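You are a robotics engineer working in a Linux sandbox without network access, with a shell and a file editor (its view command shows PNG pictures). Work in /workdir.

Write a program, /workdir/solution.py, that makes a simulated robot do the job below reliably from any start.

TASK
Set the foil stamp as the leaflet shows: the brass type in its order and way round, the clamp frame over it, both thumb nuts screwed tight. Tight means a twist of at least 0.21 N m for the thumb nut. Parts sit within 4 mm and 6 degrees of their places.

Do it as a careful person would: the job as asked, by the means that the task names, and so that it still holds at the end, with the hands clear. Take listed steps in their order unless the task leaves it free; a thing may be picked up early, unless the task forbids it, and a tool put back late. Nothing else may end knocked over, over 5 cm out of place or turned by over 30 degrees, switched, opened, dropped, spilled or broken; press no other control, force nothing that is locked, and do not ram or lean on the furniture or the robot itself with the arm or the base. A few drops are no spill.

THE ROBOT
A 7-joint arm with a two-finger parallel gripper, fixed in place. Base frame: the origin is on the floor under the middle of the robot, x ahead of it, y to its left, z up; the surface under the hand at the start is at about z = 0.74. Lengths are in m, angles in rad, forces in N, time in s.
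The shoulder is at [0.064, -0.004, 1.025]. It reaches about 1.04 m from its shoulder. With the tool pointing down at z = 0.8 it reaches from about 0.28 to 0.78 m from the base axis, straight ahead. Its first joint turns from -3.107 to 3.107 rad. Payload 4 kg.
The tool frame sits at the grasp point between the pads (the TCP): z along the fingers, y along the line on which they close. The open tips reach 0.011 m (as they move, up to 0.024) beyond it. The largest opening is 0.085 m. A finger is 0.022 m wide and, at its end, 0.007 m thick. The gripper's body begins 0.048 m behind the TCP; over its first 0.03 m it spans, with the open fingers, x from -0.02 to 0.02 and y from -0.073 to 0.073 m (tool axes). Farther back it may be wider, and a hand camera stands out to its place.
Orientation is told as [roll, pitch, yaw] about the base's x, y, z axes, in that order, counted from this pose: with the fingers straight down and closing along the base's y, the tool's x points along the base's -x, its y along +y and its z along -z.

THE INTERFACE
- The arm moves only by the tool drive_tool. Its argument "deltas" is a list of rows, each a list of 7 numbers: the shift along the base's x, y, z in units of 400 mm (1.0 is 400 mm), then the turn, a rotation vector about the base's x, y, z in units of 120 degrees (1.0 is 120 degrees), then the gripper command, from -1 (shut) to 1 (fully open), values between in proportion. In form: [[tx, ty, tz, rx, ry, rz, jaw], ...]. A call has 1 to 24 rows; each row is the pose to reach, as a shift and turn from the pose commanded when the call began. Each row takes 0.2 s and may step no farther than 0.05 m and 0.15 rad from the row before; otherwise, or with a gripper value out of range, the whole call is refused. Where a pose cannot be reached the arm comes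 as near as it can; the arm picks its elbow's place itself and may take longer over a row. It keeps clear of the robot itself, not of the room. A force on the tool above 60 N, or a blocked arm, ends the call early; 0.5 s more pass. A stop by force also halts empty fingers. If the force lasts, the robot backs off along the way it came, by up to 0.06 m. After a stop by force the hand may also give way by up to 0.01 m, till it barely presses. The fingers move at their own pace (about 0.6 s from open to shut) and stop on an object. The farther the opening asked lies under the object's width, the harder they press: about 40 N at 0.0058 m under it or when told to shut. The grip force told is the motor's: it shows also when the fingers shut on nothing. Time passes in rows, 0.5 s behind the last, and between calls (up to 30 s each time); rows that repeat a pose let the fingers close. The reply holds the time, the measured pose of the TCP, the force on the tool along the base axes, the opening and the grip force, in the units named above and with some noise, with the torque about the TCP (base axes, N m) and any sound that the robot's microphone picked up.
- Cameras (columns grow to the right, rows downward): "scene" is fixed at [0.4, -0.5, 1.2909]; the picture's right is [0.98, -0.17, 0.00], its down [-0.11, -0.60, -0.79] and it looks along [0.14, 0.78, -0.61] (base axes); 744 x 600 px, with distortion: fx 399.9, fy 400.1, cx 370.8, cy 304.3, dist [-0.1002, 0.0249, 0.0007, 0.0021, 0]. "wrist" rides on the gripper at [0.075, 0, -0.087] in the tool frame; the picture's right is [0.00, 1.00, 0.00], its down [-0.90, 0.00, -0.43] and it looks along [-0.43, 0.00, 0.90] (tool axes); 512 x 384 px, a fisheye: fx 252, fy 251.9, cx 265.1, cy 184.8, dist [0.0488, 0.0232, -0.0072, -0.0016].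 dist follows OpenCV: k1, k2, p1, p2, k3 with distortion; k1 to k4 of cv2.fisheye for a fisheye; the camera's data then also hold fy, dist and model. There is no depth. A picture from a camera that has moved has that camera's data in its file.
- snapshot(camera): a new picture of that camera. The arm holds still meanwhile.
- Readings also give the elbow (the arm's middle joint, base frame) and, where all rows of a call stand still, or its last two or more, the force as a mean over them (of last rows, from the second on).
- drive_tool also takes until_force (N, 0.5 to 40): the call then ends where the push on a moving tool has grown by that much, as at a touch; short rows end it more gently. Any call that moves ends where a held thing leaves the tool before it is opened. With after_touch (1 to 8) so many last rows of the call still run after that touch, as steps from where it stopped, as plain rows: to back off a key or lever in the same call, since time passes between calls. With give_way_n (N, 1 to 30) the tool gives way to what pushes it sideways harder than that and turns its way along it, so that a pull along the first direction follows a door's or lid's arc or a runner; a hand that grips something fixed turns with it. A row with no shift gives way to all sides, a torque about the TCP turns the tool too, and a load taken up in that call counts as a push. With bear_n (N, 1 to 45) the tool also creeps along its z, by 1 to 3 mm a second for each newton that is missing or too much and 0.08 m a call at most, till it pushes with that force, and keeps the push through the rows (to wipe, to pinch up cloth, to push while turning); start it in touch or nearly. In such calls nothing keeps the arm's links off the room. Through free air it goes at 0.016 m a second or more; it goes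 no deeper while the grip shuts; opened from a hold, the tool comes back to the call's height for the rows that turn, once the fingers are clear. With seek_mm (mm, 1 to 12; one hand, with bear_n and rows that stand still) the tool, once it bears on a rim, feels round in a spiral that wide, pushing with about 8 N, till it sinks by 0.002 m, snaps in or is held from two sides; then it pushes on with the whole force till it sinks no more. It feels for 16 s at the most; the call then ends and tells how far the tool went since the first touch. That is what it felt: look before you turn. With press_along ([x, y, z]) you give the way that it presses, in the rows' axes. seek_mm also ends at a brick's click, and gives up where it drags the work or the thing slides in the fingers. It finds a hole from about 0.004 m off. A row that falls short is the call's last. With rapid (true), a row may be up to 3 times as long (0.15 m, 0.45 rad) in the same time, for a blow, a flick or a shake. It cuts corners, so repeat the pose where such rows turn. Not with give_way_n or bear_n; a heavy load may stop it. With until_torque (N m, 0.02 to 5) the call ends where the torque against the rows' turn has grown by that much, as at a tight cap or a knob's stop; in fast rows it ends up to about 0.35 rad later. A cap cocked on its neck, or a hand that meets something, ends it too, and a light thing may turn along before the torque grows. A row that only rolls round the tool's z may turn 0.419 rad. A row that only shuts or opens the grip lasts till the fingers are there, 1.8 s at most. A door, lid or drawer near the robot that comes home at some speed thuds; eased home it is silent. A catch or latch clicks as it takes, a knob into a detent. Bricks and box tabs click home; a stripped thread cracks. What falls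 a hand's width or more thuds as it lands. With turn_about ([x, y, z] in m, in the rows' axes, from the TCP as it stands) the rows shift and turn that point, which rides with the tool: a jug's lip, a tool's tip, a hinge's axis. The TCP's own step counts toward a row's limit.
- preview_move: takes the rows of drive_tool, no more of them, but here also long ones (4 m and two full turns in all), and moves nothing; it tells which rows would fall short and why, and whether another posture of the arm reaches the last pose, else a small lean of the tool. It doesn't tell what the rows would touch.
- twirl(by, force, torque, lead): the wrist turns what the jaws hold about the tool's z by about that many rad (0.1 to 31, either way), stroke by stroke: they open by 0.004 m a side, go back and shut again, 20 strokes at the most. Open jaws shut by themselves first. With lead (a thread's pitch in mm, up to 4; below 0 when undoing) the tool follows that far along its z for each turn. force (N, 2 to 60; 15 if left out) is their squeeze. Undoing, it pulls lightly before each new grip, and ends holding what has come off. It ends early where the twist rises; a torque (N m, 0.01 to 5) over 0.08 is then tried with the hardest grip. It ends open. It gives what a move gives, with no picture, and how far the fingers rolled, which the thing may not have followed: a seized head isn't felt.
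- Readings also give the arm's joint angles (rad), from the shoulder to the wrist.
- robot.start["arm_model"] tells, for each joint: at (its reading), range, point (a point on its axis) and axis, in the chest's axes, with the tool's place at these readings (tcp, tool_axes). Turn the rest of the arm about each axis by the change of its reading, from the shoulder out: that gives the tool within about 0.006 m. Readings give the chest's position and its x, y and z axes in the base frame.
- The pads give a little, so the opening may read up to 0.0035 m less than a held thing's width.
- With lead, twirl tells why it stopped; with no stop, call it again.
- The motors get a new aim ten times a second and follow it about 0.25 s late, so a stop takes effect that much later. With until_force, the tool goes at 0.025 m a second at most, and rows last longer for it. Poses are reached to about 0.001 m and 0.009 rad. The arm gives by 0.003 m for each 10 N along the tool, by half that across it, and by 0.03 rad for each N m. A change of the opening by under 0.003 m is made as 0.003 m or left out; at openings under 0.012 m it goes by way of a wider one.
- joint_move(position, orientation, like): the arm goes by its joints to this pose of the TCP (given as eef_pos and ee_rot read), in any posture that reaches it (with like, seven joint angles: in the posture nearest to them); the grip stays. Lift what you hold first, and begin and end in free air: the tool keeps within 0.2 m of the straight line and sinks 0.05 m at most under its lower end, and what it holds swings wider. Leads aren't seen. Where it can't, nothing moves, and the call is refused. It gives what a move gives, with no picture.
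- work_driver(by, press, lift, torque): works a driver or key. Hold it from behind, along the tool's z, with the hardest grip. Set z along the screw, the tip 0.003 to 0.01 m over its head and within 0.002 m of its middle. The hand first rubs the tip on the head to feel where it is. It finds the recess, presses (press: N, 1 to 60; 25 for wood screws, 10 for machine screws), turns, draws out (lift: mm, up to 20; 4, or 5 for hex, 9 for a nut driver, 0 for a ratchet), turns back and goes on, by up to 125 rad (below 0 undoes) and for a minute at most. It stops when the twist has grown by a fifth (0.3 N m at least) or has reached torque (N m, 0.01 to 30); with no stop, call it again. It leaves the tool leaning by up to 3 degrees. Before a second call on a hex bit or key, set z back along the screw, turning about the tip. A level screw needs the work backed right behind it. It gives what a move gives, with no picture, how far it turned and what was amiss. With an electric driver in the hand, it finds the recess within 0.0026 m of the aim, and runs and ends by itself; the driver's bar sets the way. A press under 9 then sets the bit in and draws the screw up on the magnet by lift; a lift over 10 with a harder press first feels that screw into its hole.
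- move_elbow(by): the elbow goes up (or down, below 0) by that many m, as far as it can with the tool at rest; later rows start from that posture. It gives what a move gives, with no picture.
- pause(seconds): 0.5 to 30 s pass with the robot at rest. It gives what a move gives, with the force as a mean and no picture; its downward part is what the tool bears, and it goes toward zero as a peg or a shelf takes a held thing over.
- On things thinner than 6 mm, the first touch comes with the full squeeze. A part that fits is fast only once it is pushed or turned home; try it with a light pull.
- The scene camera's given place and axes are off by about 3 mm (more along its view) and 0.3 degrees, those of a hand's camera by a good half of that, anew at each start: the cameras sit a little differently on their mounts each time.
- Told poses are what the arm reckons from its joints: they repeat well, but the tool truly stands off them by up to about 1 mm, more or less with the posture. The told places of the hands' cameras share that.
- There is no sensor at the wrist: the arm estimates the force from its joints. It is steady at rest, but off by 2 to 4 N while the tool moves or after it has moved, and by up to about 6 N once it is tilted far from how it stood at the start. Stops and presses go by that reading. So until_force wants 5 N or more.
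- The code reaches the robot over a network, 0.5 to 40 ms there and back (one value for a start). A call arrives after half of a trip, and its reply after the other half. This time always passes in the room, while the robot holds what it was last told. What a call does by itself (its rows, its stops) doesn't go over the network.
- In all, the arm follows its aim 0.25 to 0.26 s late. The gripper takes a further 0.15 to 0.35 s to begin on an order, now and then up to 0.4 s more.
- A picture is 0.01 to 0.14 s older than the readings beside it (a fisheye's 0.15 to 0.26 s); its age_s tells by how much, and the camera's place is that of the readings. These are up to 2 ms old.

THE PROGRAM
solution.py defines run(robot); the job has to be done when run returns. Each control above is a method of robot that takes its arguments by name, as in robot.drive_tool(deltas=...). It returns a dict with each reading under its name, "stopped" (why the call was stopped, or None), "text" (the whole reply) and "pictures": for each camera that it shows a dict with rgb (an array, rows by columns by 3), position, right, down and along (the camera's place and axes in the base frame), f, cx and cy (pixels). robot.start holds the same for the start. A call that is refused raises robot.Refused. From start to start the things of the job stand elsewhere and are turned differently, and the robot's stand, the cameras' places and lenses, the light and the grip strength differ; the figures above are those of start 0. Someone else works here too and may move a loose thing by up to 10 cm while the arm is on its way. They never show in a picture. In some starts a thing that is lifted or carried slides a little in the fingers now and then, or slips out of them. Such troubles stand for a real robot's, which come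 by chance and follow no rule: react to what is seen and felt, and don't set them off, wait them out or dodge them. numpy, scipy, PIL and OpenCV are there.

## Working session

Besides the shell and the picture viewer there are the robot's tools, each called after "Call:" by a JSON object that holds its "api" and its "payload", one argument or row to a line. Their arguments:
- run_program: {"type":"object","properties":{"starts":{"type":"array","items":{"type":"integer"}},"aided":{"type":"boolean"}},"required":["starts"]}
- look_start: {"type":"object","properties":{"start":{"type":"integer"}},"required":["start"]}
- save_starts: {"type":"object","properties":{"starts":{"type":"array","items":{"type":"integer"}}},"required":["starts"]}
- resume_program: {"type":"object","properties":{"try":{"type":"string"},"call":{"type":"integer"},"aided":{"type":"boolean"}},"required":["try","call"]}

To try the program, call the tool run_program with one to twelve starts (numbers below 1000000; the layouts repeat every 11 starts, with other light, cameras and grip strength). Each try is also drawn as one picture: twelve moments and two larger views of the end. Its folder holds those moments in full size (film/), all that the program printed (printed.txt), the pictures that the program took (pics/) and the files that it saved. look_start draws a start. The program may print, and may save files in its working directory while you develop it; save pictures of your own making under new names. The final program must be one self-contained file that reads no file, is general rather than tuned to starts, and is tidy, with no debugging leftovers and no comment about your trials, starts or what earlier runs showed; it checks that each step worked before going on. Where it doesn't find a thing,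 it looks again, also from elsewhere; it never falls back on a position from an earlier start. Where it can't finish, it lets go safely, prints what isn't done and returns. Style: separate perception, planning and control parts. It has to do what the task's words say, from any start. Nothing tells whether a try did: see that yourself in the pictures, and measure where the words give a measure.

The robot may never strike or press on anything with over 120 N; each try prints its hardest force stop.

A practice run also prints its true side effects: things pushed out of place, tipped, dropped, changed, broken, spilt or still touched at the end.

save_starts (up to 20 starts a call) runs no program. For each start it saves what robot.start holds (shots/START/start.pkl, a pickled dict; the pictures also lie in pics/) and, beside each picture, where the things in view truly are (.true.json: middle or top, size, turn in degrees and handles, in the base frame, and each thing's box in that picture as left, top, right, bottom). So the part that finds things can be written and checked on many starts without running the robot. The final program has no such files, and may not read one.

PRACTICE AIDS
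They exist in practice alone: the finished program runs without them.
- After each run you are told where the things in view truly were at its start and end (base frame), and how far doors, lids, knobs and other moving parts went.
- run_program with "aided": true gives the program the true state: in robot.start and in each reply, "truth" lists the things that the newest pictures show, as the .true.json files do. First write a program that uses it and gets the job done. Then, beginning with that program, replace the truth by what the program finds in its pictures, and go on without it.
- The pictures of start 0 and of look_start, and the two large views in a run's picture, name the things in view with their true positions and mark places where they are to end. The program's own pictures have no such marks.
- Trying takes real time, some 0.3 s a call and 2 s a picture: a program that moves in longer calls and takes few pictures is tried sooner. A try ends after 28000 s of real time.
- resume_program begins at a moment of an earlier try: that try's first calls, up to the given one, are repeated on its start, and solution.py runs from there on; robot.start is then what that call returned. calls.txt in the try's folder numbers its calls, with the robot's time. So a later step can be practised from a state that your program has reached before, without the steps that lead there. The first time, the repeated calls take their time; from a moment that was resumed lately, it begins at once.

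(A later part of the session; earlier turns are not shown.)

```bash
cd /workdir; cat src/40_finding.py
```

```text
# ---- Finding things in a top view of the table -------------------------------------------------------

WORK_AREA = ((0.24, -0.68), (0.92, 0.68))


class TopView:
    """The pictures laid onto a level plane over the table, each point taken mostly from the steepest view."""

    def __init__(self, pictures, z, spacing=0.002, cover=()):
        eyes = np.array([picture.eye for picture in pictures])
        reach = 1.6 * (eyes[:, 2].max() - z)
        low, high = np.clip([eyes[:, :2].min(axis=0) - reach, eyes[:, :2].max(axis=0) + reach], *WORK_AREA)
        self.points, self.spacing = plane_grid(Pose((*(low + high) / 2, z)), *(high - low) / 2, spacing), spacing
        total, weights = np.zeros(self.points.shape), np.zeros(self.points.shape[:2])
        self.steepness = np.zeros_like(weights)
        for picture in pictures:
            steep = unit(picture.eye - self.points)[..., 2]
            seen = steep > 0.5
            seen[seen] = picture.sees(self.points[seen], 0.005, cover)
            weight = steep[seen] ** 40
            total[seen] += picture.sample(picture.logs, self.points)[seen] * weight[:, None]
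            weights[seen] += weight
            self.steepness = np.maximum(self.steepness, seen * steep)
        self.seen = weights > 0
        nearest = ndimage.distance_transform_edt(~self.seen, return_distances=False, return_indices=True)
        self.logs = (total / np.maximum(weights, 1e-30)[..., None])[tuple(nearest)]

    def at(self, image, points):
        index = np.round((np.asarray(points) - self.points[0, 0])[..., 1::-1] / self.spacing).astype(int)
        return image[tuple(np.clip(index, 0, np.array(image.shape[:2]) - 1).T)]

    def peaks(self, image, least, apart):
        """The local maxima of an image as points, the highest first."""
        found = (image == ndimage.maximum_filter(image, 7)) & (image > least)
        result = []
        for point in self.points[found][np.argsort(-image[found])]:
            if all(norm(point - other) > apart for other in result):
                result.append(point)
        return result


def outline_matches(view, shape, z, count, dark=False):
    """Level poses at which the shape's outline meets edges that run its way, with the shape darker if `dark`."""
    gradient = sum(way * ndimage.gaussian_filter(view.logs, (0.7, 0.7, 0), order)
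                   for way, order in ((1, (0, 1, 0)), (1j, (1, 0, 0))))
    edges, power = (gradient[..., 2], 1) if dark else ((gradient ** 2).sum(axis=2), 2)
    edges = edges / (np.abs(edges) + 0.06 ** power) * ndimage.binary_erosion(view.seen, iterations=2)
    size = [fft.next_fast_len(side + 20) for side in edges.shape]
    spectrum = fft.fft2(ndimage.gaussian_filter(edges, 0.8).astype(np.complex64), size)
    best, best_yaw = np.zeros(edges.shape), np.zeros(edges.shape)
    for yaw in np.arange(0, np.pi, 2 * view.spacing / np.abs(shape.points).max()):
        pose, template = flat_pose((0, 0, 0), yaw), np.zeros(size, np.complex64)
        index = np.round(pose(shape.points)[:, 1::-1] / view.spacing).astype(int)
        template[tuple(index.T)] = (pose(shape.tangents) @ (-1j, 1, 0)) ** power
        score = fft.ifft2(spectrum * fft.fft2(template).conj()).real[:len(best), :best.shape[1]]
        best_yaw[score > best], best = yaw, np.maximum(best, score)
    return [flat_pose((*p[:2], z), view.at(best_yaw, p)) for p in view.peaks(best, 0, 0.008)[:count]]


def colour_at(pictures, points):
    """Logarithms of the colour at points, from each picture that sees them."""
    return np.vstack([np.zeros((0, 3))] + [one.sample(one.logs, points[None])[0, one.sees(points)] for one in pictures])


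def find_mat(pictures):
    poses = [refine(MAT, pose, pictures, (10, 6, 3), ON_PLANE)
             for pose in outline_matches(TopView(pictures, MAT_Z, 0.005), MAT, MAT_Z, 3)]
    support, pose = best_of((edge_support(MAT, pose, pictures, blur=3), pose) for pose in poses)
    if support < 0.4:
        return None
    return Thing("mat", MAT, pose if pose.R[:, 1] @ pose.p > 0 else pose.stepped(HALF_TURN), True)


def redness(pose, pictures, x, y, z, half_length, percentile=50):
    """A percentile of red over blue along a line that runs with the pose's x axis; NaN where it is not seen."""
    logs = colour_at(pictures, pose(line((x - half_length, y, z), (x + half_length, y, z), 0.003)[0]))
    return np.percentile(logs @ (1, 0, -1), percentile) if len(logs) else np.nan


def stripe_strength(pose, pictures):
    """How much redder the middle of the holder's -y side is than its top."""
    side = [redness(pose, pictures, 0, y, 0.006, 0.04, 85) for y in np.arange(-0.037, -0.023, 0.002)]
    return np.nan_to_num(np.max(side) - redness(pose, pictures, 0, -0.015, HOLDER_SIZE[2], 0.04))


def holder_contrast(pose, pictures):
    """How much less blue the holder is than the mat beside it, at the end where that shows least."""
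    ends = [redness(pose, pictures, x, y, HOLDER_SIZE[2], 0.01) for x in (-0.124, 0.124) for y in (-0.012, 0.012)]
    return np.nan_to_num(np.min(ends) - np.min([redness(pose, pictures, 0, y, 0, 0.14) for y in (-0.05, 0.05)]))


def find_holder(pictures):
    found = []
    for pose in outline_matches(TopView(pictures, MAT_Z + HOLDER_SIZE[2], 0.003), HOLDER, MAT_Z, 8):
        pose = refine(HOLDER, pose, pictures, (5, 3, 2), ON_PLANE)
        stripe, pose = best_of((stripe_strength(one, pictures), one) for one in (pose, pose.stepped(HALF_TURN)))
        if stripe > 0.12:
            found.append((edge_support(HOLDER, pose, pictures, blur=1.5) + 2 * holder_contrast(pose, pictures), pose))
    quality, pose = best_of(found)
    return Thing("holder", HOLDER, pose) if quality > 0.4 else None


def find_pushed_holder(pictures, before, types):
    """The pose of the holder, with the types set in it, after it may have been pushed from where it was."""
    shape, view = holder_with(types), TopView(pictures, MAT_Z + HOLDER_SIZE[2], 0.003)
    starts = [nearest_way_round(pose, before) for pose in outline_matches(view, HOLDER, MAT_Z, 8)
              if norm(pose.p - before.p) < 0.12]
    return best_of(refine_around(shape, start, pictures, (-0.006, 0, 0.006), ON_PLANE) for start in [before] + starts)[1]


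def frame_contrast(pose, pictures):
    """How surely the frame is darker than what lies beside it and in its window, from -1 to 1, at its weakest part."""
    ends, bars = np.arange(0.090, 0.132, 0.006), np.arange(0, 0.078, 0.006)
    pairs = [[((x, 0.019), (x, 0.038)) for x in ends], [((x, 0.019), (x, 0.038)) for x in bars],
             [((0.131, y), (0.149, y)) for y in (0.008, 0.013, 0.018)]]
    scores = []
    for part, signs in itertools.product(pairs, itertools.product((1, -1), repeat=2)):
        on, beside = (pose(np.c_[points * signs, [FRAME_SIZE[2]] * len(points)]) for points in np.swapaxes(part, 0, 1))
        steps = [np.diff(one.sample(one.logs[..., 2], np.array([on, beside])), axis=0)[0, one.sees(on) & one.sees(beside)]
                 for one in pictures]
        if sum(map(len, steps)):
            scores.append(np.clip(np.concatenate(steps) / 0.25, -1, 1).mean())
    return float(np.mean(sorted(scores)[:4])) if scores else 0.0


def fit_frame(pictures, rough):
    """Quality and pose of the frame near a rough, level pose, which its shadow may have drawn aside."""
    _, level = refine_around(FRAME, rough, pictures, np.linspace(-0.01, 0.01, 5), LEVEL)
    tipped = [refine(FRAME, level @ Pose(Y * y, turn(X * roll)), pictures, (6, 4, 3, 2, 1.5))
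              for roll, y in itertools.product((0, -0.4, 0.4), (0, -0.005, 0.005))]
    support, pose = best_of((edge_support(FRAME, pose, pictures) - 0.05 * (pose is not level), pose)
                            for pose in [level] + tipped if pose is level or pose.tilt > 0.03)
    return support + frame_contrast(pose, pictures), pose


def find_frame(pictures):
    """The frame on its rests or the mat, else on the holder or on top of the types."""
    roughs = (rough for z in MAT_Z + np.array([0.006, 0.018, 0.032])
              for rough in outline_matches(TopView(pictures, z + FRAME_SIZE[2], 0.003), FRAME, z, 2, dark=True))
    quality, pose = 0.7, None
    for rough in roughs:
        quality, pose = best_of([(quality, pose), fit_frame(pictures, rough)])
        if quality > 1.15:
            break
    return pose and Thing("frame", FRAME, pose, quality > 0.85 and edge_support(FRAME, pose, pictures) > 0.55)


# ---- The small parts ---------------------------------------------------------------------------------

def is_brass(logs):
    return logs[..., 1] - logs[..., 2] > 0.17


def brass_spots(view):
    """The middles of patches of brass that are about as large as a type."""
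    brass = is_brass(view.logs) & view.seen
    labels, _ = ndimage.label(brass)
    brass &= (np.bincount(labels.ravel()) * view.spacing ** 2 < 0.005)[labels]
    brass = ndimage.binary_closing(brass, iterations=round(0.008 / view.spacing))
    return view.peaks(ndimage.gaussian_filter(brass * 1.0, 0.008 / view.spacing), 0.5, 0.022)


def hole_contrast(logs, spacing):
    """How much darker each spot of a top view is than an even, grey ring round it."""
    grey = ndimage.gaussian_filter(logs.mean(axis=2), 0.0012 / spacing)
    ring = np.array([np.roll(grey, np.round(heading(TAU * i / 10)[:2] * 0.008 / spacing).astype(int), (0, 1))
                     for i in range(10)])
    colourless = ndimage.uniform_filter(is_brass(logs) * 1.0, round(0.014 / spacing)) < 0.3
    return (ring.min(axis=0) - grey - 0.5 * np.ptp(ring, axis=0)) * colourless


def nut_spots(pictures):
    """Where dark holes show in the pictures, each with its contrast, the clearest first."""
    holes = []
    for picture in pictures:
        view = TopView([picture], MAT_Z + NUT_HEIGHT - 0.004)
        contrast = hole_contrast(view.logs, view.spacing) * (view.steepness > 0.68)
        holes += [(view.at(contrast, spot), spot) for spot in view.peaks(contrast, 0.1, 0.022)]
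    return sorted(holes, key=lambda hole: -hole[0])


def best_views(pictures, point, count=3):
    """The pictures that show the surroundings of a point best."""
    ring = point + np.array([heading(TAU * i / 8) * 0.013 for i in range(8)])
    clear = [picture for picture in pictures if picture.sees(ring, 0).all() and unit(picture.eye - point)[2] > 0.55]
    return sorted(clear, key=lambda picture: norm(picture.eye - point) / unit(picture.eye - point)[2])[:count]


@cache
def letter_template(letter):
    face = plane_grid(Pose(), TYPE_WIDTH[letter] / 2 - 0.001, BODY_LENGTH / 2, 0.001)
    return glyph_covers(letter, face.reshape(-1, 3)[:, :2]).reshape(face.shape[:2]).astype(np.float32)


def read_letter(pictures, spot, letters):
    """Guesses at the letter that faces upward near a spot, the best first: score, letter and the type's pose."""
    guesses = dict.fromkeys(letters, (-1.0, None, None))
    for lift, yaw in itertools.product((0, 0.004, 0.008, 0.016, 0.022, 0.031, 0.04), np.radians(np.arange(0, 360, 10))):
        grid = plane_grid(flat_pose((*spot[:2], TABLE_Z + lift + TYPE_HEIGHT), yaw), 0.027, 0.027, 0.001)
        images = [picture.sample(picture.grey, grid) for picture in pictures]
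        for letter in letters:
            template = letter_template(letter)
            score = sum(cv2.matchTemplate(image, template, cv2.TM_CCOEFF_NORMED) for image in images) / len(images)
            _, peak, _, (column, row) = cv2.minMaxLoc(score)
            if peak > guesses[letter][0]:
                face = grid[row + len(template) // 2, column + template.shape[1] // 2]
                guesses[letter] = peak, letter, flat_pose(face - Z * TYPE_HEIGHT, yaw)
    return sorted(guesses.values(), key=lambda guess: -guess[0])


def letter_match(letter, pose, pictures, if_hidden=0.0):
    """The correlation between a letter and what the pictures show on the face of a type at this pose."""
    template = letter_template(letter)
    grid = plane_grid(pose @ Pose(Z * TYPE_HEIGHT), template.shape[1] // 2 * 0.001, len(template) // 2 * 0.001, 0.001)
    scores = []
    for picture in pictures:
        seen = picture.sees(grid.reshape(-1, 3), 0)
        if seen.mean() > 0.6 and unit(pose.local(picture.eye) - Z * TYPE_HEIGHT)[2] > 0.5:
            scores.append(np.corrcoef(picture.sample(picture.grey, grid).ravel()[seen], template.ravel()[seen])[0, 1])
    return float(np.mean(scores)) if scores else if_hidden


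def resting(shape, rotation, spot, z):
    """The pose in which a shape with this rotation lies on a level surface with its middle over a spot."""
    return Pose(np.r_[spot[:2] - (rotation @ shape.centre)[:2], z - (shape.hull @ rotation[2]).min()], rotation)


def silhouette(shape, pose, picture):
    drawn = np.zeros(picture.grey.shape, np.uint8)
    for one in shape.boxes:
        corners = picture.project(pose(list(itertools.product(*one.T))))
        cv2.fillConvexPoly(drawn, cv2.convexHull(np.round(8 * corners).astype(np.int32)), 1, shift=3)
    return drawn


class BrassPatch:
    """The patch of brass round a spot in a picture, leaving out what shows of the things that cover."""

    def __init__(self, picture, spot, cover):
        covered = sum((silhouette(thing.shape, thing.pose, picture) for thing in cover), np.zeros(picture.grey.shape))
        self.picture, self.clear = picture, ~ndimage.binary_dilation(covered, iterations=3)
        labels, _ = ndimage.label(is_brass(picture.logs) & self.clear)
        columns, rows = picture.project(plane_grid(Pose(spot), 0.012, 0.012, 0.002)).astype(int).reshape(-1, 2).T
        near = labels[rows.clip(0, len(labels) - 1), columns.clip(0, labels.shape[1] - 1)]
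        self.mask = (labels == max(np.bincount(near, near > 0).argmax(), 1)).astype(np.uint8)

    def overlap(self, shape, pose):
        """Intersection over union of the patch and a shape's silhouette."""
        drawn = silhouette(shape, pose, self.picture) & self.clear
        return np.count_nonzero(drawn & self.mask) / max(np.count_nonzero(drawn | self.mask), 1)


@dataclass
class Ground:
    """The height of the surface at a spot, whether nothing is near that a part could lean on, and the parts fitted."""
    z: float
    even: bool
    fitted: list


def leaning(pose, height, angles):
    """The pose itself, and tipped to all sides about the point at this height on its axis."""
    leans = [Z * 0] + [heading(TAU * i / 8) * angle for angle in angles for i in range(8)]
    return [pose @ Pose(Z * height, turn(lean)) @ Pose(-Z * height) for lean in leans]


def stood_level(shape, pose, pictures, ground):
    """The pose made exact if the thing stands flat on the table or the mat."""
    z = ground.z if ground.even else min((TABLE_Z, MAT_Z), key=lambda level: abs(level - pose.p[2]))
    if not ground.even and (pose.tilt > (0.2 if shape is NUT else 0.13) or abs(pose.p[2] - z) > 0.004):
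        return pose
    return refine(shape, flat_pose((*pose.p[:2], z), pose.yaw), pictures, (3, 2, 1.5), ON_PLANE)


class BlankFit:
    """Fits a type whose letter does not show, by its silhouette in close pictures and by its edges."""
< truncated lines 277-336 >
...res, spot, ground).best(letters)
    return Thing(letter, TYPES[letter], stood_level(TYPES[letter], pose, pictures, ground), True)


def fit_nut(pictures, guess, ground):
    """Fit a nut near a guess: round its dark hole, either way up, level or leaning; or standing on its rim."""
    def holes():
        for z in TABLE_Z + NUT_HEIGHT + np.arange(0, 0.044, 0.004):
            grid = plane_grid(Pose((*guess.centre[:2], z)), 0.022, 0.022, 0.001)
            contrast = sum(hole_contrast(picture.sample(picture.logs, grid), 0.001) for picture in pictures)[8:-8, 8:-8]
            yield contrast.max(), grid[8:-8, 8:-8].reshape(-1, 3)[contrast.argmax()]

    _, hole = best_of(holes())
    angles = [] if ground.even else [0.35, 0.7]
    starts = leaning(Pose(hole - Z * NUT_HEIGHT), NUT_HEIGHT, angles) + leaning(Pose(hole, turn(X * np.pi)), 0, angles)
    if guess.is_on_side:
        starts += [guess.pose.shifted((x, y, 0)) for x, y in itertools.product((-0.004, 0, 0.004), repeat=2)]
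    poses = [refine(NUT, start, pictures, (4, 3, 2, 2), FREE if np.sin(start.tilt) > 0.01 else LEVEL) for start in starts]
    quality, pose = best_of((edge_support(NUT, pose, pictures) - 0.05 * (np.sin(pose.tilt) > 0.01), pose) for pose in poses)
    return Thing("nut", NUT, stood_level(NUT, pose, pictures, ground) if pose.tilt < 1 else pose, quality > 0.48)


class HeldPart:
    """A part between the pads, and the tool's pose in its axes.

    One picture hardly tells how far away a part is. So the first one only tells where across the pads it was
    gripped, and later ones how far it has slid down them, unless any other movement explains a picture far better.
    """

    def __init__(self, thing, hold, width):
        self.thing, self.hold, self.width = thing, hold, width
        self.seen = False

    def fit(self, picture, slack, across=0.0, down=0.0, swing=0.0):
        """Support and pose of a fit. Its slack and the movement that it starts from are in the pads' axes."""
        shape, pads = self.thing.shape, self.hold @ Pose(Z * 0.018)
        start = picture.tool @ Pose((across, 0, 0.018 + down), turn(Y * swing)) @ pads.inverse()
        pose = refine(shape, start, [picture], (5, 3, 2, 1.5), slack, axes=pads)
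        return edge_support(shape, pose, [picture]), pose

    def update(self, picture):
        """Follow the part in a picture. Returns it as it is now, or None if it does not show."""
        swing = 0.05 if self.thing.shape is FRAME else 1e-5
        if self.seen:
            support, pose = best_of(self.fit(picture, (1e-6, 0.003, 0.005, 1e-5, swing, 0.01), down=down)
                                    for down in (0, 0.003, 0.006))
        else:
            support, pose = self.fit(picture, (0.003, 0.003, 1e-6, 1e-5, 1e-5, 0.01))
        if support < 0.6:
            starts = itertools.product((-0.006, -0.003, 0, 0.003, 0.006), (0, 0.005), (-0.3, -0.1, 0.1, 0.3))
            fits = [self.fit(picture, (0.002, 0.0003, 0.002, 0.004, 0.05, 0.004), *start) for start in starts]
            support, pose = max(fits + [(support, pose)], key=lambda fit: fit[0] + 0.15 * (fit[1] is pose))
        if support < 0.35:
            return None
        self.hold, self.seen = pose.inverse() @ picture.tool, True
        return Thing(self.thing.name, self.thing.shape, pose)


# ---- What is known of the table ----------------------------------------------------------------------

class Scene:
    """The mat and the holder, the parts that lie about, and the parts fitted, by their poses on the holder."""

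    def __init__(self):
        self.mat, self.holder = Thing("mat", MAT, Pose()), Thing("holder", HOLDER, Pose())
        self.loose, self.fitted, self.frame_rests = [], [], []
        self.frame_home = None

    def fitted_at(self, holder_pose):
        return [Thing(part.name, part.shape, holder_pose @ part.pose) for part in self.fitted]

    @property
    def fitted_things(self):
        return self.fitted_at(self.holder.pose)

    @property
    def things(self):
        return [self.mat, self.holder] + self.frame_rests + self.frames + self.small_parts + self.fitted_things

    @property
    def unset_letters(self):
        return [letter for letter in WORD if not self.has(letter)]

    def has(self, name):
        return any(part.name == name for part in self.fitted)

    def nut_on(self, stud):
        return next((part for part in self.fitted if part.name == "nut" and part.pose.p[0] * stud > 0), None)

    def beyond_mat(self, point):
        """How far a point lies outside the mat's outline, below zero on the mat."""
        return (np.abs(self.mat.pose.local(point)[..., :2]) - np.array(MAT_SIZE[:2]) / 2).max(axis=-1)

    def ground(self, point):
        beyond = self.beyond_mat(point)
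        near = any(thing.covers(point, 0.026) for thing in [self.holder] + self.frame_rests + self.frames)
        return Ground(MAT_Z if beyond < 0 else TABLE_Z, not near and not -0.006 < beyond < 0.028, self.fitted_things)

    @property
    def frames(self):
        return [thing for thing in self.loose if thing.name == "frame"]

    @property
    def small_parts(self):
        """The loose types and nuts, without the spots in which repeated looks showed none."""
        return [thing for thing in self.loose if thing.name != "frame" and (thing.sure or thing.looks < 3)]

    def likeliest(self, name):
        """The loose part that is most likely the one with this name."""
        known = [thing for thing in self.loose if thing.name == name and (thing.sure or thing.looks < 3)]
        if known or name not in WORD:
            return min(known, key=lambda thing: (not thing.sure, thing.looks), default=None)
        unread = [thing for thing in self.small_parts if thing.name == "brass" or thing.name in WORD and not thing.sure]
        return min(unread, key=lambda thing: (thing.name != "brass", not thing.sure, thing.looks), default=None)

    def in_the_way(self):
        """A loose part that lies on the holder."""
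        lying = [thing for thing in self.frames if self.holder.covers(thing.pose(FRAME.hull), 0).any()]
        lying += [thing for thing in self.small_parts[::-1] if self.holder.covers(thing.centre, 0.002)]
        return next(iter(lying), None)

    def neighbours(self, thing):
        """The other small parts that the hand might meet at a thing, the nearest first."""
        def distance(other):
            return norm((thing.pose(thing.shape.hull) - other.centre)[:, :2]).min()

        return sorted((other for other in self.small_parts if other is not thing and distance(other) < 0.06), key=distance)

    # ---- Reading pictures ----------------------------------------------------------------------------

    def find_fixtures(self, pictures):
        mat, holder = find_mat(pictures), find_holder(pictures)
        if mat is None or holder is None:
            return False
        self.mat.pose, self.holder.pose = mat.pose, holder.pose
        return True

    def find_frame(self, pictures):
        self.loose = [thing for thing in self.loose if thing.name != "frame"]
        frame = None if self.has("frame") else find_frame(pictures)
        if frame is None:
            return
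        self.loose.append(frame)
        if self.frame_home is None and frame.sure:
            self.frame_home = frame.pose
            self.frame_rests = [Thing("rest", REST, frame.pose @ Pose(X * x)) for x in (-REST_X, REST_X)]

    def is_taken(self, spot, radius, skip=None):
        """Whether a type or nut other than the one to skip is known near a spot."""
        return any(thing is not skip and thing.name != "frame" and norm((thing.centre - spot)[:2]) < radius
                   for thing in self.loose + self.fitted_things)

    def could_be_new(self, kind, spot):
        """Whether a spot lies in the work area and is not explained by something already known."""
        if self.beyond_mat(spot) > 0.24 or self.mat.pose.local(spot)[1] > MAT_SIZE[1] / 2 + 0.02:
            return False
        holed = [thing for thing in self.things if thing.name in ("frame", "holder") and kind == "nut"]
        if any(norm(np.abs(thing.pose.local(spot)[:2]) - (STUD_X, 0)) < 0.012 for thing in holed):
            return False
        return not self.is_taken(spot, 0.021) and (kind == "nut" or bool(self.unset_letters))

    def update(self, pictures):
        """Forget the small parts that the pictures show to be gone, and note those that are new."""
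        view = TopView(pictures, MAT_Z + TYPE_HEIGHT / 2, cover=self.fitted_things)
        spots = [("brass", spot) for spot in brass_spots(view)]
        spots += [("nut", spot) for contrast, spot in nut_spots(pictures)
                  if contrast > 0.45 or not self.holder.covers(spot, 0.015)]
        in_sight = ndimage.minimum_filter(view.steepness, 15, mode="constant") > 0.78

        def is_gone(thing):
            if thing.name == "frame" or thing.name == "nut" and thing.is_on_side or not view.at(in_sight, thing.centre):
                return False
            return not any((kind == "nut") == (thing.name == "nut") and norm((spot - thing.centre)[:2]) < 0.016
                           for kind, spot in spots)

        self.loose = [thing for thing in self.loose if not is_gone(thing)]
        for kind, spot in spots:
            views = best_views(pictures, spot, 1)
            if views and self.could_be_new(kind, spot):
                self.loose.append(self.first_guess(kind, spot, views))

    def first_guess(self, kind, spot, pictures):
        standing = Pose((*spot[:2], self.ground(spot).z))
        if kind == "nut":
            return Thing("nut", NUT, standing)
        score, letter, pose = read_letter(pictures, spot, self.unset_letters)[0]
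        if score < 0.65:
            return Thing("brass", BLANKS["heart"], standing)
        return Thing(letter, TYPES[letter], Pose(standing.p + (pose.p - spot) * (0.5, 0.5, 0), pose.R))

    def inspect(self, target, pictures):
        """Fit a loose part, and the small parts round it, to close pictures of it."""
        if target.name == "frame":
            self.find_frame(pictures)
            for frame in self.frames:
                frame.looks = target.looks + 1
            return
        self.update(pictures)
        near = [thing for thing in self.small_parts if norm((thing.centre - target.centre)[:2]) < 0.065]
        target.looks += 1
        for thing in near:
            views = best_views(pictures, thing.centre, 4)
            if len(views) < 2:
                continue
            if thing.name == "nut":
                fit = fit_nut(views, thing, self.ground(thing.centre))
            else:
                fit = fit_type(views, thing.centre, self.unset_letters or WORD, self.ground(thing.centre))
            thing.name, thing.sure = fit.name, fit.sure
            if fit.sure:
                thing.shape, thing.pose = fit.shape, fit.pose
                if self.is_taken(fit.centre, 0.012, thing):
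                    self.loose.remove(thing)

    def confirm(self, thing, picture):
        """Check and refine the pose of a loose part from just above it. Less is asked once it has been seen there twice."""
        slack = ON_PLANE if thing.pose.tilt < 0.01 else (0.0005, 0.0005, 0.0005, 0.01, 0.01, 0.01)
        pose, strict = refine(thing.shape, thing.pose, [picture], (4, 3, 2, 1.5), slack), thing.looks < 2
        thing.sure = edge_support(thing.shape, pose, [picture]) > (0.55 if strict else 0.4)
        if thing.sure and strict and thing.name in WORD:
            thing.sure = letter_match(thing.name, pose, [picture], if_hidden=1.0) > 0.5
        if thing.sure and strict and thing.name == "frame":
            thing.sure = frame_contrast(pose, [picture]) > 0.3
        if thing.sure:
            thing.pose = pose
        return thing.sure

    def fit_holder(self, start, pictures, held=()):
        """Support and pose of the holder near a pose."""
        cover = [*held, *self.frames, *self.small_parts, *self.fitted_at(start)]
        pose = refine(HOLDER, start, pictures, (5, 3, 2, 1.5), ON_PLANE, cover)
        return edge_support(HOLDER, pose, pictures, cover), pose

    def track_holder(self, pictures, held=()):
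        """Follow the holder's movements. Tells whether it was seen."""
        before = self.holder.pose
        support, pose = self.fit_holder(before, pictures, held)
        if held:
            # A held part hides most of the few edges that tell the holder's place along the row.
            along = before.local(pose.p)[0]
            pose = pose @ Pose(X * (np.clip(along, -0.0004, 0.0004) - along))
        elif support < 0.8:
            types = [part for part in self.fitted if part.name in WORD]
            support, pose = self.fit_holder(find_pushed_holder(pictures, before, types), pictures)
        self.holder.sure = support > 0.6
        if self.holder.sure:
            self.holder.pose = pose
        return self.holder.sure

    def add_fitted(self, thing, place):
        self.loose.remove(thing)
        self.fitted.append(Thing(thing.name, thing.shape, place))

    def take_back(self, parts):
        """Count parts as loose again."""
        self.fitted = [part for part in self.fitted if part not in parts]
        self.loose += [Thing(part.name, part.shape, self.holder.pose @ part.pose) for part in parts]

    def measure_fitted(self, part, pictures):
        """Whether a type or the frame sits in its place."""
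        others = self.fitted_things
        expected = others.pop(self.fitted.index(part)).pose
        pose = refine(part.shape, expected, pictures, (4, 3, 2, 1.5), ALONG_ROW if len(pictures) > 1 else ON_PLANE, others)
        if part.name == "frame":
            seen = edge_support(FRAME, pose, pictures, others) > 0.6
        else:
            seen, expected = letter_match(part.name, pose, pictures) > 0.7, self.holder.pose @ type_place(part.name)
        step = expected.step_to(pose)
        if not seen or norm(step[:3]) > (0.0032 if part.name == WORD[-1] else 0.0025) or norm(step[3:]) > 0.08:
            return False
        part.pose = flat_pose((*self.holder.pose.local(pose.p)[:2], part.pose.p[2]), part.pose.yaw)
        return True

    def measure_nut(self, stud, pictures):
        """Whether the nut on a stud is down on the frame. If it is not on the stud at all, it counts as loose."""
        nut = self.nut_on(stud)
        poses = [refine(NUT, self.holder.pose @ Pose((stud, 0, z)), pictures, (4, 3, 2, 1.5), LEVEL)
                 for z in np.arange(NUT_SEAT, STUD_TOP, 0.003)]
        support, pose = best_of((edge_support(NUT, pose, pictures), pose) for pose in poses)
        x, y, z = self.holder.pose.local(pose.p)
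        if support < 0.35 or np.hypot(x - stud, y) > 0.003 or z > NUT_START + 0.002:
            self.take_back([nut])
            return False
        nut.pose = Pose((stud, 0, max(z, NUT_SEAT)))
        return z < NUT_SEAT + 0.0015
```

```bash
cd /workdir; sed -n 275,340p src/40_finding.py; cat src/70_control.py
```

```text
class BlankFit:
    """Fits a type whose letter does not show, by its silhouette in close pictures and by its edges."""

    def __init__(self, pictures, spot, ground):
        self.pictures, self.ground, self.random = pictures, ground, np.random.default_rng(0)
        self.patches = [BrassPatch(picture, spot, ground.fitted) for picture in pictures]
        around = np.vstack([plane_grid(Pose((*spot[:2], ground.z + z)), 0.03, 0.03, 0.002)
                            for z in np.arange(-0.02, 0.07, 0.002)])
        inside = np.prod([patch.picture.sample(patch.mask, around) for patch in self.patches], axis=0)
        self.middle = np.average(around, (0, 1), inside + 1e-9)

    def overlap(self, shape, pose):
        return np.mean([patch.overlap(shape, pose) for patch in self.patches])

    def starts(self, shape):
        """Poses to begin with, the best first. On uneven ground the type may lie any way up."""
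        poses = [resting(shape, turn(Z * TAU * i / 30) @ turn(lie), self.middle, self.ground.z)
                 for i in range(30) for lies in TYPE_LIES for lie in lies[::2]]
        if not self.ground.even:
            poses += [Pose(self.middle + Z * self.random.uniform(0, 0.012) - R @ shape.centre, R)
                      for R in Rotation.random(3000, self.random).as_matrix()]
        return sorted(poses, key=lambda pose: -self.overlap(shape, pose))

    def variants(self, shape, pose):
        """A type is nearly a cube, so a fit may be out by quarter turns. The likeliest of those, each nudged about."""
        centre, nudges = Pose(shape.centre), self.random.normal(0, [0.002] * 3 + [0.12] * 3, (30, 6))
        turned = [pose @ centre @ Pose(R=R) for R in Rotation.create_group("O").as_matrix()]
        best = [best_of((self.overlap(shape, one), one) for one in (way.stepped(nudge) @ centre.inverse() for nudge in nudges))
                for way in turned]
        return [one for _, one in sorted(best, key=lambda pair: -pair[0])[:12]]

    def fit(self, shape, start):
        pose = refine(shape, start, self.pictures, (6, 4, 3, 2, 2))
        return self.overlap(shape, pose) * edge_support(shape, pose, self.pictures), (shape, pose)

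    def best(self, letters):
        shapes = [BLANKS[letter] for letter in sorted(letters, key=TYPE_WIDTH.get)]
        middling = shapes[len(shapes) // 2]
        fits = [self.fit(middling, start) for start in self.starts(middling)[:12 if self.ground.even else 48]]
        untried = list(fits)
        for _ in range(10):
            if best_of(fits)[0] < 0.55:
                untried.sort(key=lambda fit: fit[0])
                _, (_, pose) = untried.pop()
                more = [self.fit(self.random.choice(shapes), start) for start in self.variants(middling, pose)]
                fits, untried = fits + more, untried + more
        _, (_, rough) = best_of(fits)
        quality, (shape, pose) = best_of(self.fit(shape, rough) for shape in shapes)
        return Thing("brass", shape, pose, quality > 0.45 and pose.tilt > 0.5)


def fit_type(pictures, spot, letters, ground):
    """Fit a type near a spot: by its letter if that faces upward, else by its silhouette."""
    fits = []
    for _, letter, guess in read_letter(pictures, spot, letters)[:2]:
        for start in leaning(guess, TYPE_HEIGHT, [] if ground.even else [0.3]):
            pose = refine(TYPES[letter], start, pictures, (4, 3, 2, 2))
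            quality = letter_match(letter, pose, pictures) + edge_support(TYPES[letter], pose, pictures)
            fits.append((quality, (letter, pose)))
    _, (letter, pose) = best_of(fits)
    if letter_match(letter, pose, pictures) < 0.78:
        return BlankFit(pictures, spot, ground).best(letters)
    return Thing(letter, TYPES[letter], stood_level(TYPES[letter], pose, pictures, ground), True)


def fit_nut(pictures, guess, ground):
# ======================================================================================================
# Control
# ======================================================================================================

class Mishap(Exception):
    """A step did not go as planned."""


class Arm:
    """Moves of the arm and the gripper. Every move starts from the measured pose."""

    def __init__(self, robot):
        self.robot, self.reading = robot, robot.start
        self.kinematics, self.camera = Kinematics(robot.start), HandCamera()
        self.opening = MAX_OPENING
        self.camera.picture(robot.start["pictures"]["wrist"], self.pose, self.gap)

    @property
    def pose(self):
        return Pose(self.reading["eef_pos"], Rotation.from_euler("xyz", self.reading["ee_rot"]).as_matrix() @ TOOL_DOWN)

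    @property
    def gap(self):
        return self.reading["finger_gap"]

    @property
    def joints(self):
        return self.reading["joint angles"]

    def call(self, control, **arguments):
        try:
            return getattr(self.robot, control)(**arguments)
        except self.robot.Refused as refusal:
            raise Mishap(f"{control} was refused: {refusal}") from refusal

    def picture(self):
        """A picture lags behind the readings, so the arm comes to rest first."""
        self.reading = self.call("pause", seconds=0.5)
        return self.camera.picture(self.call("snapshot", camera="wrist")["pictures"]["wrist"], self.pose, self.gap)

    def drive(self, path, **options):
        """Run through the poses, a row each. Tells whether it went on to the end without a stop."""
        origin, jaw = self.pose, 2 * min(self.opening / MAX_OPENING, 1) - 1
        for first in range(0, len(path), 16):
            part = path[first:first + 16]
            rows = [[*(pose.p - origin.p) / 0.4, *turn_vector(pose.R @ origin.R.T) / np.radians(120), jaw] for pose in part]
            self.reading = self.call("drive_tool", deltas=np.array(rows).tolist(), **options)
            if self.reading["stopped"]:
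                return False
            origin = part[-1]
            if norm(self.pose.p - origin.p) > 0.015:
                break
        return True

    def line(self, target, stride=0.02, **options):
        return self.drive(straight(self.pose, target, stride), **options)

    def shift(self, shift, stride=0.02, **options):
        return self.line(self.pose.shifted(shift), stride, **options)

    def set_opening(self, opening):
        self.opening = opening
        self.drive([self.pose])

    def is_at(self, target):
        step = self.pose.step_to(target)
        return norm(step[:3]) < 0.004 and norm(step[3:]) < 0.04

    def rise(self, height=TRAVEL_Z):
        self.shift(Z * max(height - self.pose.p[2], 0))

    def unfold(self, target):
        """By the joints to a pose high above the table, into the posture with the elbow up."""
        self.rise(target.p[2] - 0.04)
        angles = Rotation.from_matrix(target.R @ TOOL_DOWN).as_euler("xyz")
        self.reading = self.call("joint_move", position=target.p.tolist(), orientation=angles.tolist(),
                                 like=self.kinematics.posture(target).tolist())

    def travel(self, target, stride=0.04):
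        """Up to a safe height, across, and down to the target."""
        for again in (False, True):
            if again:
                self.unfold(self.kinematics.home(target.p))
            start = self.pose
            height = max(start.p[2], target.p[2], TRAVEL_Z)
            above_start, above_target = (pose.shifted(Z * (height - pose.p[2])) for pose in (start, target))
            across = self.kinematics.swing(above_start, self.joints, above_target, stride)
            if not self.drive(straight(start, above_start, 0.03) + across + straight(above_target, target, 0.03)):
                raise Mishap(f"the arm was stopped on its way ({self.reading['stopped']})")
            if abs(self.joints[2]) > 0.6:
                self.reading = self.call("move_elbow", by=0.1)
            if self.is_at(target):
                return
        raise Mishap("the arm does not reach a pose")

    def settle(self, target, back, tolerance=0.0003):
        """Close in on a pose, each time from the same side, so that the joints' friction acts alike."""
        for _ in range(4):
            if not self.drive([target.shifted(back)] * 2 + [target.shifted(back / 2), target, target]):
                raise Mishap(f"the arm was stopped while lining up ({self.reading['stopped']})")
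            step = target.step_to(self.pose)
            if norm(step[:2]) < tolerance and abs(step[5]) < 0.003:
                break

    def lower(self, target, force=6):
        """Down to a pose and a little beyond, until it touches. Tells how far above the pose it came to rest."""
        if self.pose.p[2] < target.p[2] + 0.009 or self.line(target.shifted(Z * 0.007), until_force=force):
            self.line(target.shifted(-Z * 0.004), 0.002, until_force=force)
        return self.pose.p[2] - target.p[2]

    def twirl(self, angle, torque, squeeze=60):
        """Turn a nut clockwise with the fingers. Tells how far they rolled and whether the twist was reached."""
        self.reading = self.call("twirl", by=angle, force=squeeze, torque=torque, lead=1000 * THREAD_PITCH)
        self.opening = self.gap
        return self.reading["fingers rolled"], "twist" in (self.reading["stopped"] or "")
```

```bash
cd /workdir; cat src/50_planning.py
```

```text
# ======================================================================================================
# Planning
# ======================================================================================================

TRAVEL_Z = 0.83
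HOVER = 0.038
MOST_LEAN = 0.96
PLAY = 0.012


def tool_rotation(yaw, pitch=0.0, lean=(0, 0, 0)):
    return turn(lean) @ turn(Z * yaw) @ turn(Y * pitch) @ TOOL_DOWN


# Rounds of tool poses from which the camera sees the whole work area.
SURVEYS = [[Pose((x, y, z), tool_rotation(quarters * np.pi / 2, pitch)) for y, quarters in stops]
           for x, z, pitch, stops in ((0.52, 0.98, 0.2, ((0.36, -1), (0.12, -1), (0.12, 1), (-0.12, 1), (-0.36, 1))),
                                      (0.58, 0.98, 0.0, ((0.30, 2), (0.10, 2), (-0.10, 2), (-0.30, 2))),
                                      (0.42, 0.95, 0.3, ((0.30, 1), (0.0, 1), (0.0, -1), (-0.30, -1))))]


class Kinematics:
    """The arm with its elbow straight above the line from shoulder to wrist."""

    def __init__(self, start):
        model, chest = start["arm_model"], np.array(start["chest position"])
        points = np.array(model["point"]) + chest
        self.shoulder = np.r_[points[0, :2], points[1, 2]]
        self.upper, self.fore = norm(points[3] - points[1]), norm(points[5] - points[3])
        self.hand = norm(model["tcp"] + chest - points[5])

    def posture(self, tool):
        along = tool.R[:, 2]
        wrist = tool.p - self.hand * along - self.shoulder
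        azimuth = np.arctan2(wrist[1], wrist[0])
        elbow = np.arccos(np.clip((wrist @ wrist - self.upper ** 2 - self.fore ** 2) / (2 * self.upper * self.fore), -1, 1))
        lift = angle_between(wrist, Z) - np.arctan2(self.fore * np.sin(elbow), self.upper + self.fore * np.cos(elbow))
        elbow_axis = heading(azimuth + np.pi / 2)
        forearm = turn(elbow_axis * (lift + elbow)) @ Z
        wrist_axis = unit(np.cross(forearm, along))
        return np.array([azimuth, lift, 0, elbow, angle_about(-forearm, elbow_axis, wrist_axis),
                         angle_between(forearm, along), angle_about(-along, -wrist_axis, tool.R[:, 1])])

    def ease(self, tool):
        """How far the joints stay from their limits and from stretched postures; below zero is out of reach."""
        _, _, _, elbow, twist, bend, roll = self.posture(tool)
        return min(elbow - 0.3, 2.47 - elbow, 2.2 - abs(twist), bend - 0.1, 1.92 - bend, 2.7 - abs(roll))

    def outward(self, point):
        return unit((point - self.shoulder) * (1, 1, 0))

    def home(self, point):
        """An easy pose high above the table, on the way to a point."""
        outward = self.outward(point)
        return Pose((*(self.shoulder + 0.5 * outward)[:2], 0.9), tool_rotation(np.arctan2(outward[1], outward[0]) + np.pi))

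    def swing(self, start, joints, end, stride):
        """Poses from one to another in a straight line, turning the way round that the last joint can go."""
        ends = []
        for tool, angles in ((start, joints), (end, self.posture(end))):
            level = Pose(tool.p, tool.R @ TOOL_DOWN)
            roll = angles[6] + np.pi + self.posture(tool)[0]
            ends.append(np.r_[tool.p, turn_onto(Z, level.R[:, 2]), roll + wrap(level.yaw - roll)])
        change = ends[1] - ends[0]
        rows = int(max(norm(change[:3]) / stride, (norm(change[3:6]) + abs(change[6])) / 0.125)) + 1
        return [Pose(v[:3], turn(v[3:6]) @ turn(Z * v[6]) @ TOOL_DOWN) for v in np.linspace(*ends, rows + 1)[1:]]


def straight(start, end, stride):
    """Poses from one to another in a straight line with the shortest turn."""
    step = start.step_to(end)
    rows = int(max(norm(step[:3]) / stride, norm(step[3:]) / 0.125)) + 1
    return [start.stepped(step * (i + 1) / rows) for i in range(rows)]


def viewpoint(mount, target, distance, yaw, pitch=0.0, lean=(0, 0, 0)):
    """The tool pose from which the camera looks straight at a point."""
    rotation = tool_rotation(yaw, pitch, lean)
    return Pose(target - rotation @ mount(Z * distance), rotation)


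@dataclass
class Grasp:
    """The tool's pose in the axes of the thing it holds, the width between the pads, and the opening before."""
    hold: Pose
    width: float
    opening: float

    def taken(self, thing, miss):
        """The thing once the fingers have closed, `miss` off the aim. They centre it between them."""
        return HeldPart(thing, self.hold @ Pose(miss * (1, 0, 1)), self.width)


def make_grasp(tip, closing, along, width, play=PLAY):
    """A grasp with the finger tips at `tip` and the fingers pointing `along`."""
    return Grasp(Pose(tip - along * tip_reach(width), np.c_[np.cross(closing, along), closing, along]), width, width + play)


@cache
def hand_points(opening):
    return np.vstack([box_edge_points(one, 0.007) for one in hand_boxes(opening)])


def hand_gap(tool, opening, thing):
    """The distance between the hand and a thing."""
    boxes, points = hand_boxes(opening), thing.pose.local(tool(hand_points(opening)))
    points = points[(np.abs(points - thing.shape.centre) < thing.shape.size / 2 + 0.02).all(axis=1)]
    hull = tool.local(thing.pose(thing.shape.hull))
    return min(box_distance(points, thing.shape.boxes).min(initial=0.02),
               box_distance(hull[norm(hull) < 0.17], boxes).min(initial=0.02))


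def frame_grasps(y, width):
    """Grasps across the frame, or across one of its side bars. The roomiest one takes hold deepest."""
    choices = ((0, -0.002, 0.014), (0, 0.002, 0.011), (0.025, 0.002, 0.008), (-0.025, 0.002, 0.008))
    return [make_grasp(np.array([x, y, z]), side * Y, -Z, width, play) for side in (1, -1) for x, z, play in choices]


def bar_grasps():
    """Grasps of the frame with one finger in its window."""
    return [grasp for side in (1, -1) for grasp in frame_grasps(side * FRAME_BAR_Y, FRAME_BAR)]


def corner_grasps():
    """Grasps across the corners of a side bar, for a frame that leans with this bar on the mat."""
    grasps = []
    for y, side, roll in itertools.product((FRAME_BAR_Y, -FRAME_BAR_Y), (1, -1), (0.2, 0.3, 0.4, 0.5)):
        _, closing, up = turn(X * roll * np.sign(y)).T
        width = np.abs(closing) @ (0, FRAME_BAR, FRAME_SIZE[2])
        grasps.append(make_grasp((0, y, FRAME_SIZE[2] / 2) - 0.0012 * up, side * closing, -up, width, 0.009))
    return grasps


@cache
def direct_grasps(name):
    """The grasps with which a part can go straight to its place."""
    if name == "frame":
        return frame_grasps(0, FRAME_SIZE[1])
    if name == "nut":
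        return [make_grasp(Z * 0.003, heading(TAU * i / 12), -Z, 2 * NUT_RADIUS) for i in range(12)]
    if name not in WORD:
        return []
    # The pads stay behind the side of the type that meets its neighbour.
    tip = np.array([min(0, TYPE_WIDTH[name] / 2 - FINGER_HALF_WIDTH - 0.0015), 0, 0.0085])
    return [make_grasp(tip, side * Y, -Z, BODY_LENGTH, play) for side in (1, -1) for play in (PLAY, 0.008)]


@cache
def nut_grasps():
    """Grasps across a nut from every side. The fingers' lower corner stays off the surface that it may lie on."""
    grasps = []
    for i, lean, depth in itertools.product(range(12), np.radians(range(-180, 180, 9)), (0.005, 0.002)):
        closing = heading(TAU * i / 12)
        along = turn(closing * lean) @ -Z
        back = 0.0016 + FINGER_HALF_WIDTH * norm(along[:2]) - depth
        tip = NUT.centre + (*0.008 * along[:2], -back * np.sign(along[2]))
        grasps.append((depth, make_grasp(tip, closing, along, 2 * NUT_RADIUS)))
    return grasps


@cache
def type_grasps(shape):
    """Grasps of a type from every side that leave the rest of it clear."""
    axes = ((Y, -Z, BODY_LENGTH, (0.002, 0.004, 0.0065)), (X, -Z, shape.size[0], [0.002]), (Z, X, TYPE_HEIGHT, [0.001]))
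    thing, grasps = Thing("", shape, Pose()), []
    for side, (closing, way, width, raises), lean, depth in itertools.product(
            (1, -1), axes, np.radians(range(-180, 180, 9)), (0.005, 0.002, -0.001)):
        along = turn(side * closing * lean) @ way
        for raised in raises:
            grasp = make_grasp(shape.centre + along * depth + Z * raised, side * closing, along, width)
            if all(hand_gap(back_off(grasp.hold, back), width + 0.004, thing) > 0.0012 for back in (0, 0.01, 0.02)):
                grasps.append((depth, grasp))
                break
    return grasps


def all_grasps(shape):
    """The grasps of a small part, each with how deep it takes hold."""
    return nut_grasps() if shape is NUT else type_grasps(shape)


def lies_of(shape):
    return NUT_LIES if shape is NUT else TYPE_LIES


def back_off(tool, distance):
    return tool.shifted(-distance * tool.R[:, 2])


def lean_of(tool):
    return angle_between(tool.R[:, 2], -Z)


def setting_down(grasp, lie):
    """The held thing's rotation when it is let go in a lie. It is left tipped a little if the hand has to lean far."""
    way = turn_onto(turn(lie) @ grasp.hold.R[:, 2], -Z)
    tipped = np.clip(norm(way) - 0.65, 0, 0.3)
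    return turn(unit(way) * tipped) @ turn(lie) if norm(way) - tipped < MOST_LEAN else None


@cache
def onward_grasps(shape, stage):
    """The grasps that take a lying part one turn nearer to standing."""
    return [grasp for depth, grasp in all_grasps(shape)
            if depth > 0 and any(setting_down(grasp, lie) is not None for lie in lies_of(shape)[stage - 1])]


class Planner:
    """Chooses viewpoints, grasps and resting places that the arm reaches without touching anything else."""

    def __init__(self, kinematics, camera, scene):
        self.kinematics, self.camera, self.scene = kinematics, camera, scene

    def ease(self, tool):
        """The arm's ease at a pose and on the way to it."""
        hover = back_off(tool, HOVER)
        return min(self.kinematics.ease(pose.shifted(Z * lift)) for pose in (tool, hover)
                   for lift in (0, max(0, TRAVEL_Z - pose.p[2])))

    def clearance(self, tool, opening, skip=None):
        """The hand's distance from the table, the leaflet that leans behind the mat, and all things but one."""
        points = tool(hand_points(opening))
        x, y, z = self.scene.mat.pose.local(points).T
        leaflet = np.maximum((MAT_SIZE[1] / 2 + 0.008 - y) * 0.82 + (z + MAT_SIZE[2]) * 0.57, np.abs(x) - 0.29)
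        near = [thing for thing in self.scene.things
                if thing is not skip and norm(thing.centre - tool.p) < 0.15 + norm(thing.shape.size) / 2]
        return min([points[:, 2].min() - TABLE_Z, leaflet.min()] + [hand_gap(tool, opening, thing) for thing in near])

    def view(self, point, roll, distance):
        """A pose for a close picture of a point, with the hand rolled about so far from the outward direction."""
        outward = self.kinematics.outward(point)
        for spin, far, lean in itertools.product((0, 0.4, -0.4, 0.8, -0.8), (0, 0.04), (0, 0.12, -0.12, 0.24, 0.36, 0.48)):
            tool = viewpoint(self.camera.mount, point, distance + far, np.arctan2(outward[1], outward[0]) + roll + spin,
                             lean=lean * np.cross(outward, Z))
            if self.ease(tool) > 0.08 and self.clearance(tool, MAX_OPENING) > 0.012:
                return tool
        return None

    def views(self, point, distance, skew, joints):
        """Poses for close pictures of a point from three sides, the nearest first."""
        rolls = np.array([0.5, 1.0, 1.5]) * np.pi + skew
        tools = [self.view(point, roll, distance) for roll in (rolls if joints[6] < 0 else rolls[::-1])]
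        return [tool for tool in tools if tool is not None]

    def holder_views(self):
        """Poses that show the holder from all sides, to calibrate the camera."""
        holder = self.scene.holder.pose
        outward = self.kinematics.outward(holder.p)
        stations = ((-1, 0, 0, 0.06), (-1, 0.3, -0.05, -0.04), (2, 0, -0.04, 0), (1, 0.3, -0.05, 0.04), (1, 0, 0, -0.06),
                    (0.4, -0.4, -0.04, 0))
        around = flat_pose(holder.p + Z * 0.01, np.arctan2(*(holder.R[1::-1, 1] * np.sign(holder.R[:, 1] @ outward))))
        tools = [viewpoint(self.camera.mount, around((x, y, 0)), 0.16, around.yaw + quarters * np.pi / 2, pitch)
                 for quarters, pitch, x, y in stations]
        return [tool for tool in tools if self.ease(tool) > 0.05]

    def row_views(self):
        """Poses that show the row of types from both ends."""
        holder = self.scene.holder.pose
        return [viewpoint(self.camera.mount, holder((x, 0, 0.02)), 0.17, holder.yaw + (x < 0) * np.pi) for x in (-0.01, 0.01)]

    def entry(self, letter):
        """Where on the holder a type is lowered in, clear of its neighbour."""
        edge = min([POCKET_LENGTH / 2] + [part.pose.p[0] - TYPE_WIDTH[part.name] / 2 for part in self.scene.fitted])
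        if letter == WORD[-1]:
            return Pose(((edge - POCKET_LENGTH / 2) / 2, 0, POCKET_FLOOR))
        return Pose((min(edge - TYPE_WIDTH[letter] / 2, type_place(letter).p[0]) - 0.0015, 0, POCKET_FLOOR))

    def can_place(self, tool, held):
        return self.ease(tool) > 0 and self.clearance(tool, held.width) > 0.0008

    def frame_place(self, held):
        """Where the frame is let go: where it or the finger tips meet the holder."""
        overhang = max(0, -held.hold(Z * tip_reach(held.width))[2])
        return self.scene.holder.pose.inverse() @ nearest_way_round(
            self.scene.holder.pose @ Pose(Z * (HOLDER_SIZE[2] + overhang)), held.thing.pose)

    def nut_place(self, stud, held):
        """Where a nut meets the thread, with the camera over the row."""
        return flat_pose((stud, 0, NUT_START), angle_about(Z, held.hold.R[:, 0], -stud * X))

    def nut_grip(self, stud):
        """The tool's pose for turning the nut on a stud."""
        holder, nut = self.scene.holder.pose, self.scene.nut_on(stud).pose
        return Pose(holder(nut(Z * (0.003 + tip_reach(2 * NUT_RADIUS)))), tool_rotation(holder.yaw))

    def nut_regrip(self, stud, tool):
        """The tool upright and at the right height again after a turn, which has centred it on the nut."""
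        return Pose((*tool.p[:2], self.nut_grip(stud).p[2]), tool_rotation(Pose(R=tool.R @ TOOL_DOWN).yaw))

    def spare_place(self, held, near):
        """Where to put down a held part: the frame on its rests, a small part upright on the mat if possible."""
        if held.thing.name == "frame":
            return nearest_way_round(self.scene.frame_home or held.thing.pose, held.thing.pose)
        grasps = [(0, Grasp(held.hold, held.width, held.width + PLAY))]
        _, rest = self.best_rest(held.thing.shape, grasps, near) or (None, held.thing.pose)
        return rest

    def merit(self, grasp, pose, skip):
        """How safely the hand can be at a grasp of a thing at this pose; zero if it cannot."""
        tool = pose @ grasp.hold
        ease = self.ease(tool) if lean_of(tool) < MOST_LEAN else 0
        if ease <= 0:
            return 0
        clear = min(self.clearance(tool, grasp.opening, skip), self.clearance(back_off(tool, 0.02), grasp.opening, skip))
        if clear < 0.0018 or self.clearance(tool, grasp.width, skip) < 0.0005:
            return 0
        return min(clear / 0.005, 1) + min(ease / 0.4, 1) + 30 * (grasp.opening - grasp.width)

    def best_grasp(self, thing, grasps):
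        merit, grasp = best_of((self.merit(grasp, thing.pose, thing), grasp) for grasp in grasps)
        return grasp if merit > 0 else None

    def direct_grasp(self, thing):
        return self.best_grasp(thing, direct_grasps(thing.name))

    def free_spots(self, near, skip):
        """Places on the mat with room round them and within easy reach, the best first."""
        spots = plane_grid(self.scene.mat.pose, MAT_SIZE[0] / 2 - 0.04, MAT_SIZE[1] / 2 - 0.04, 0.02).reshape(-1, 3)
        room = np.min([box_distance(thing.pose.local(spots + Z * 0.006), thing.shape.boxes)
                       for thing in self.scene.things[1:] if thing is not skip], axis=0)
        reach = norm((spots - self.kinematics.shoulder)[:, :2])
        cost = 8 * np.maximum(0.06 - room, 0) + 3 * np.maximum(reach - 0.56, 0) + 0.4 * norm(spots - near)
        return [spots[i] for i in np.argsort(cost) if room[i] > 0.034]

    def rest_merit(self, shape, grasp, rest, lying, stage, skip):
        """How safely a thing can be let go at `rest` and, if it then does not stand, be taken up again from `lying`."""
        merit = self.merit(grasp, rest, skip)
        if merit > 0 and stage:
            return min(merit, max(self.merit(onward, lying, skip) for onward in onward_grasps(shape, stage)))
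        return merit

    def best_rest(self, shape, scored_grasps, near, skip=None):
        """One of the grasps and a free place that leave a thing upright or, failing that, nearest to it."""
        spots, yaws = self.free_spots(near, skip)[:12:3], [turn(Z * TAU * i / 12) for i in range(12)]
        for stage, lies in enumerate(lies_of(shape)):
            ways = [(score - lean_of(Pose(R=turn(lie) @ grasp.hold.R)) ** 2, grasp, lie)
                    for score, grasp in scored_grasps for lie in lies if setting_down(grasp, lie) is not None]
            for (_, grasp, lie), spot in itertools.product(sorted(ways, key=lambda way: -way[0])[:16], spots):
                rests = [[resting(shape, yaw @ rotation, spot, MAT_Z) for rotation in (setting_down(grasp, lie), turn(lie))]
                         for yaw in yaws]
                merit, rest = best_of((self.rest_merit(shape, grasp, *pair, stage, skip), pair[0]) for pair in rests)
                if merit > 0:
                    return grasp, rest
        return None

    def restaging(self, thing):
        """A grasp of a loose part and a better place for it."""
        if thing.name == "frame":
            grasp = (self.direct_grasp(thing) or self.best_grasp(thing, bar_grasps())
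                     or self.best_grasp(thing, corner_grasps()))
            return grasp and (grasp, self.spare_place(grasp.taken(thing, Z * 0), thing.centre))
        picks = []
        for depth, grasp in all_grasps(thing.shape):
            merit = self.merit(grasp, thing.pose, thing)
            if merit > 0:
                picks.append((merit + 150 * depth - lean_of(thing.pose @ grasp.hold) ** 2, grasp))
        return self.best_rest(thing.shape, picks, thing.centre, thing)
```

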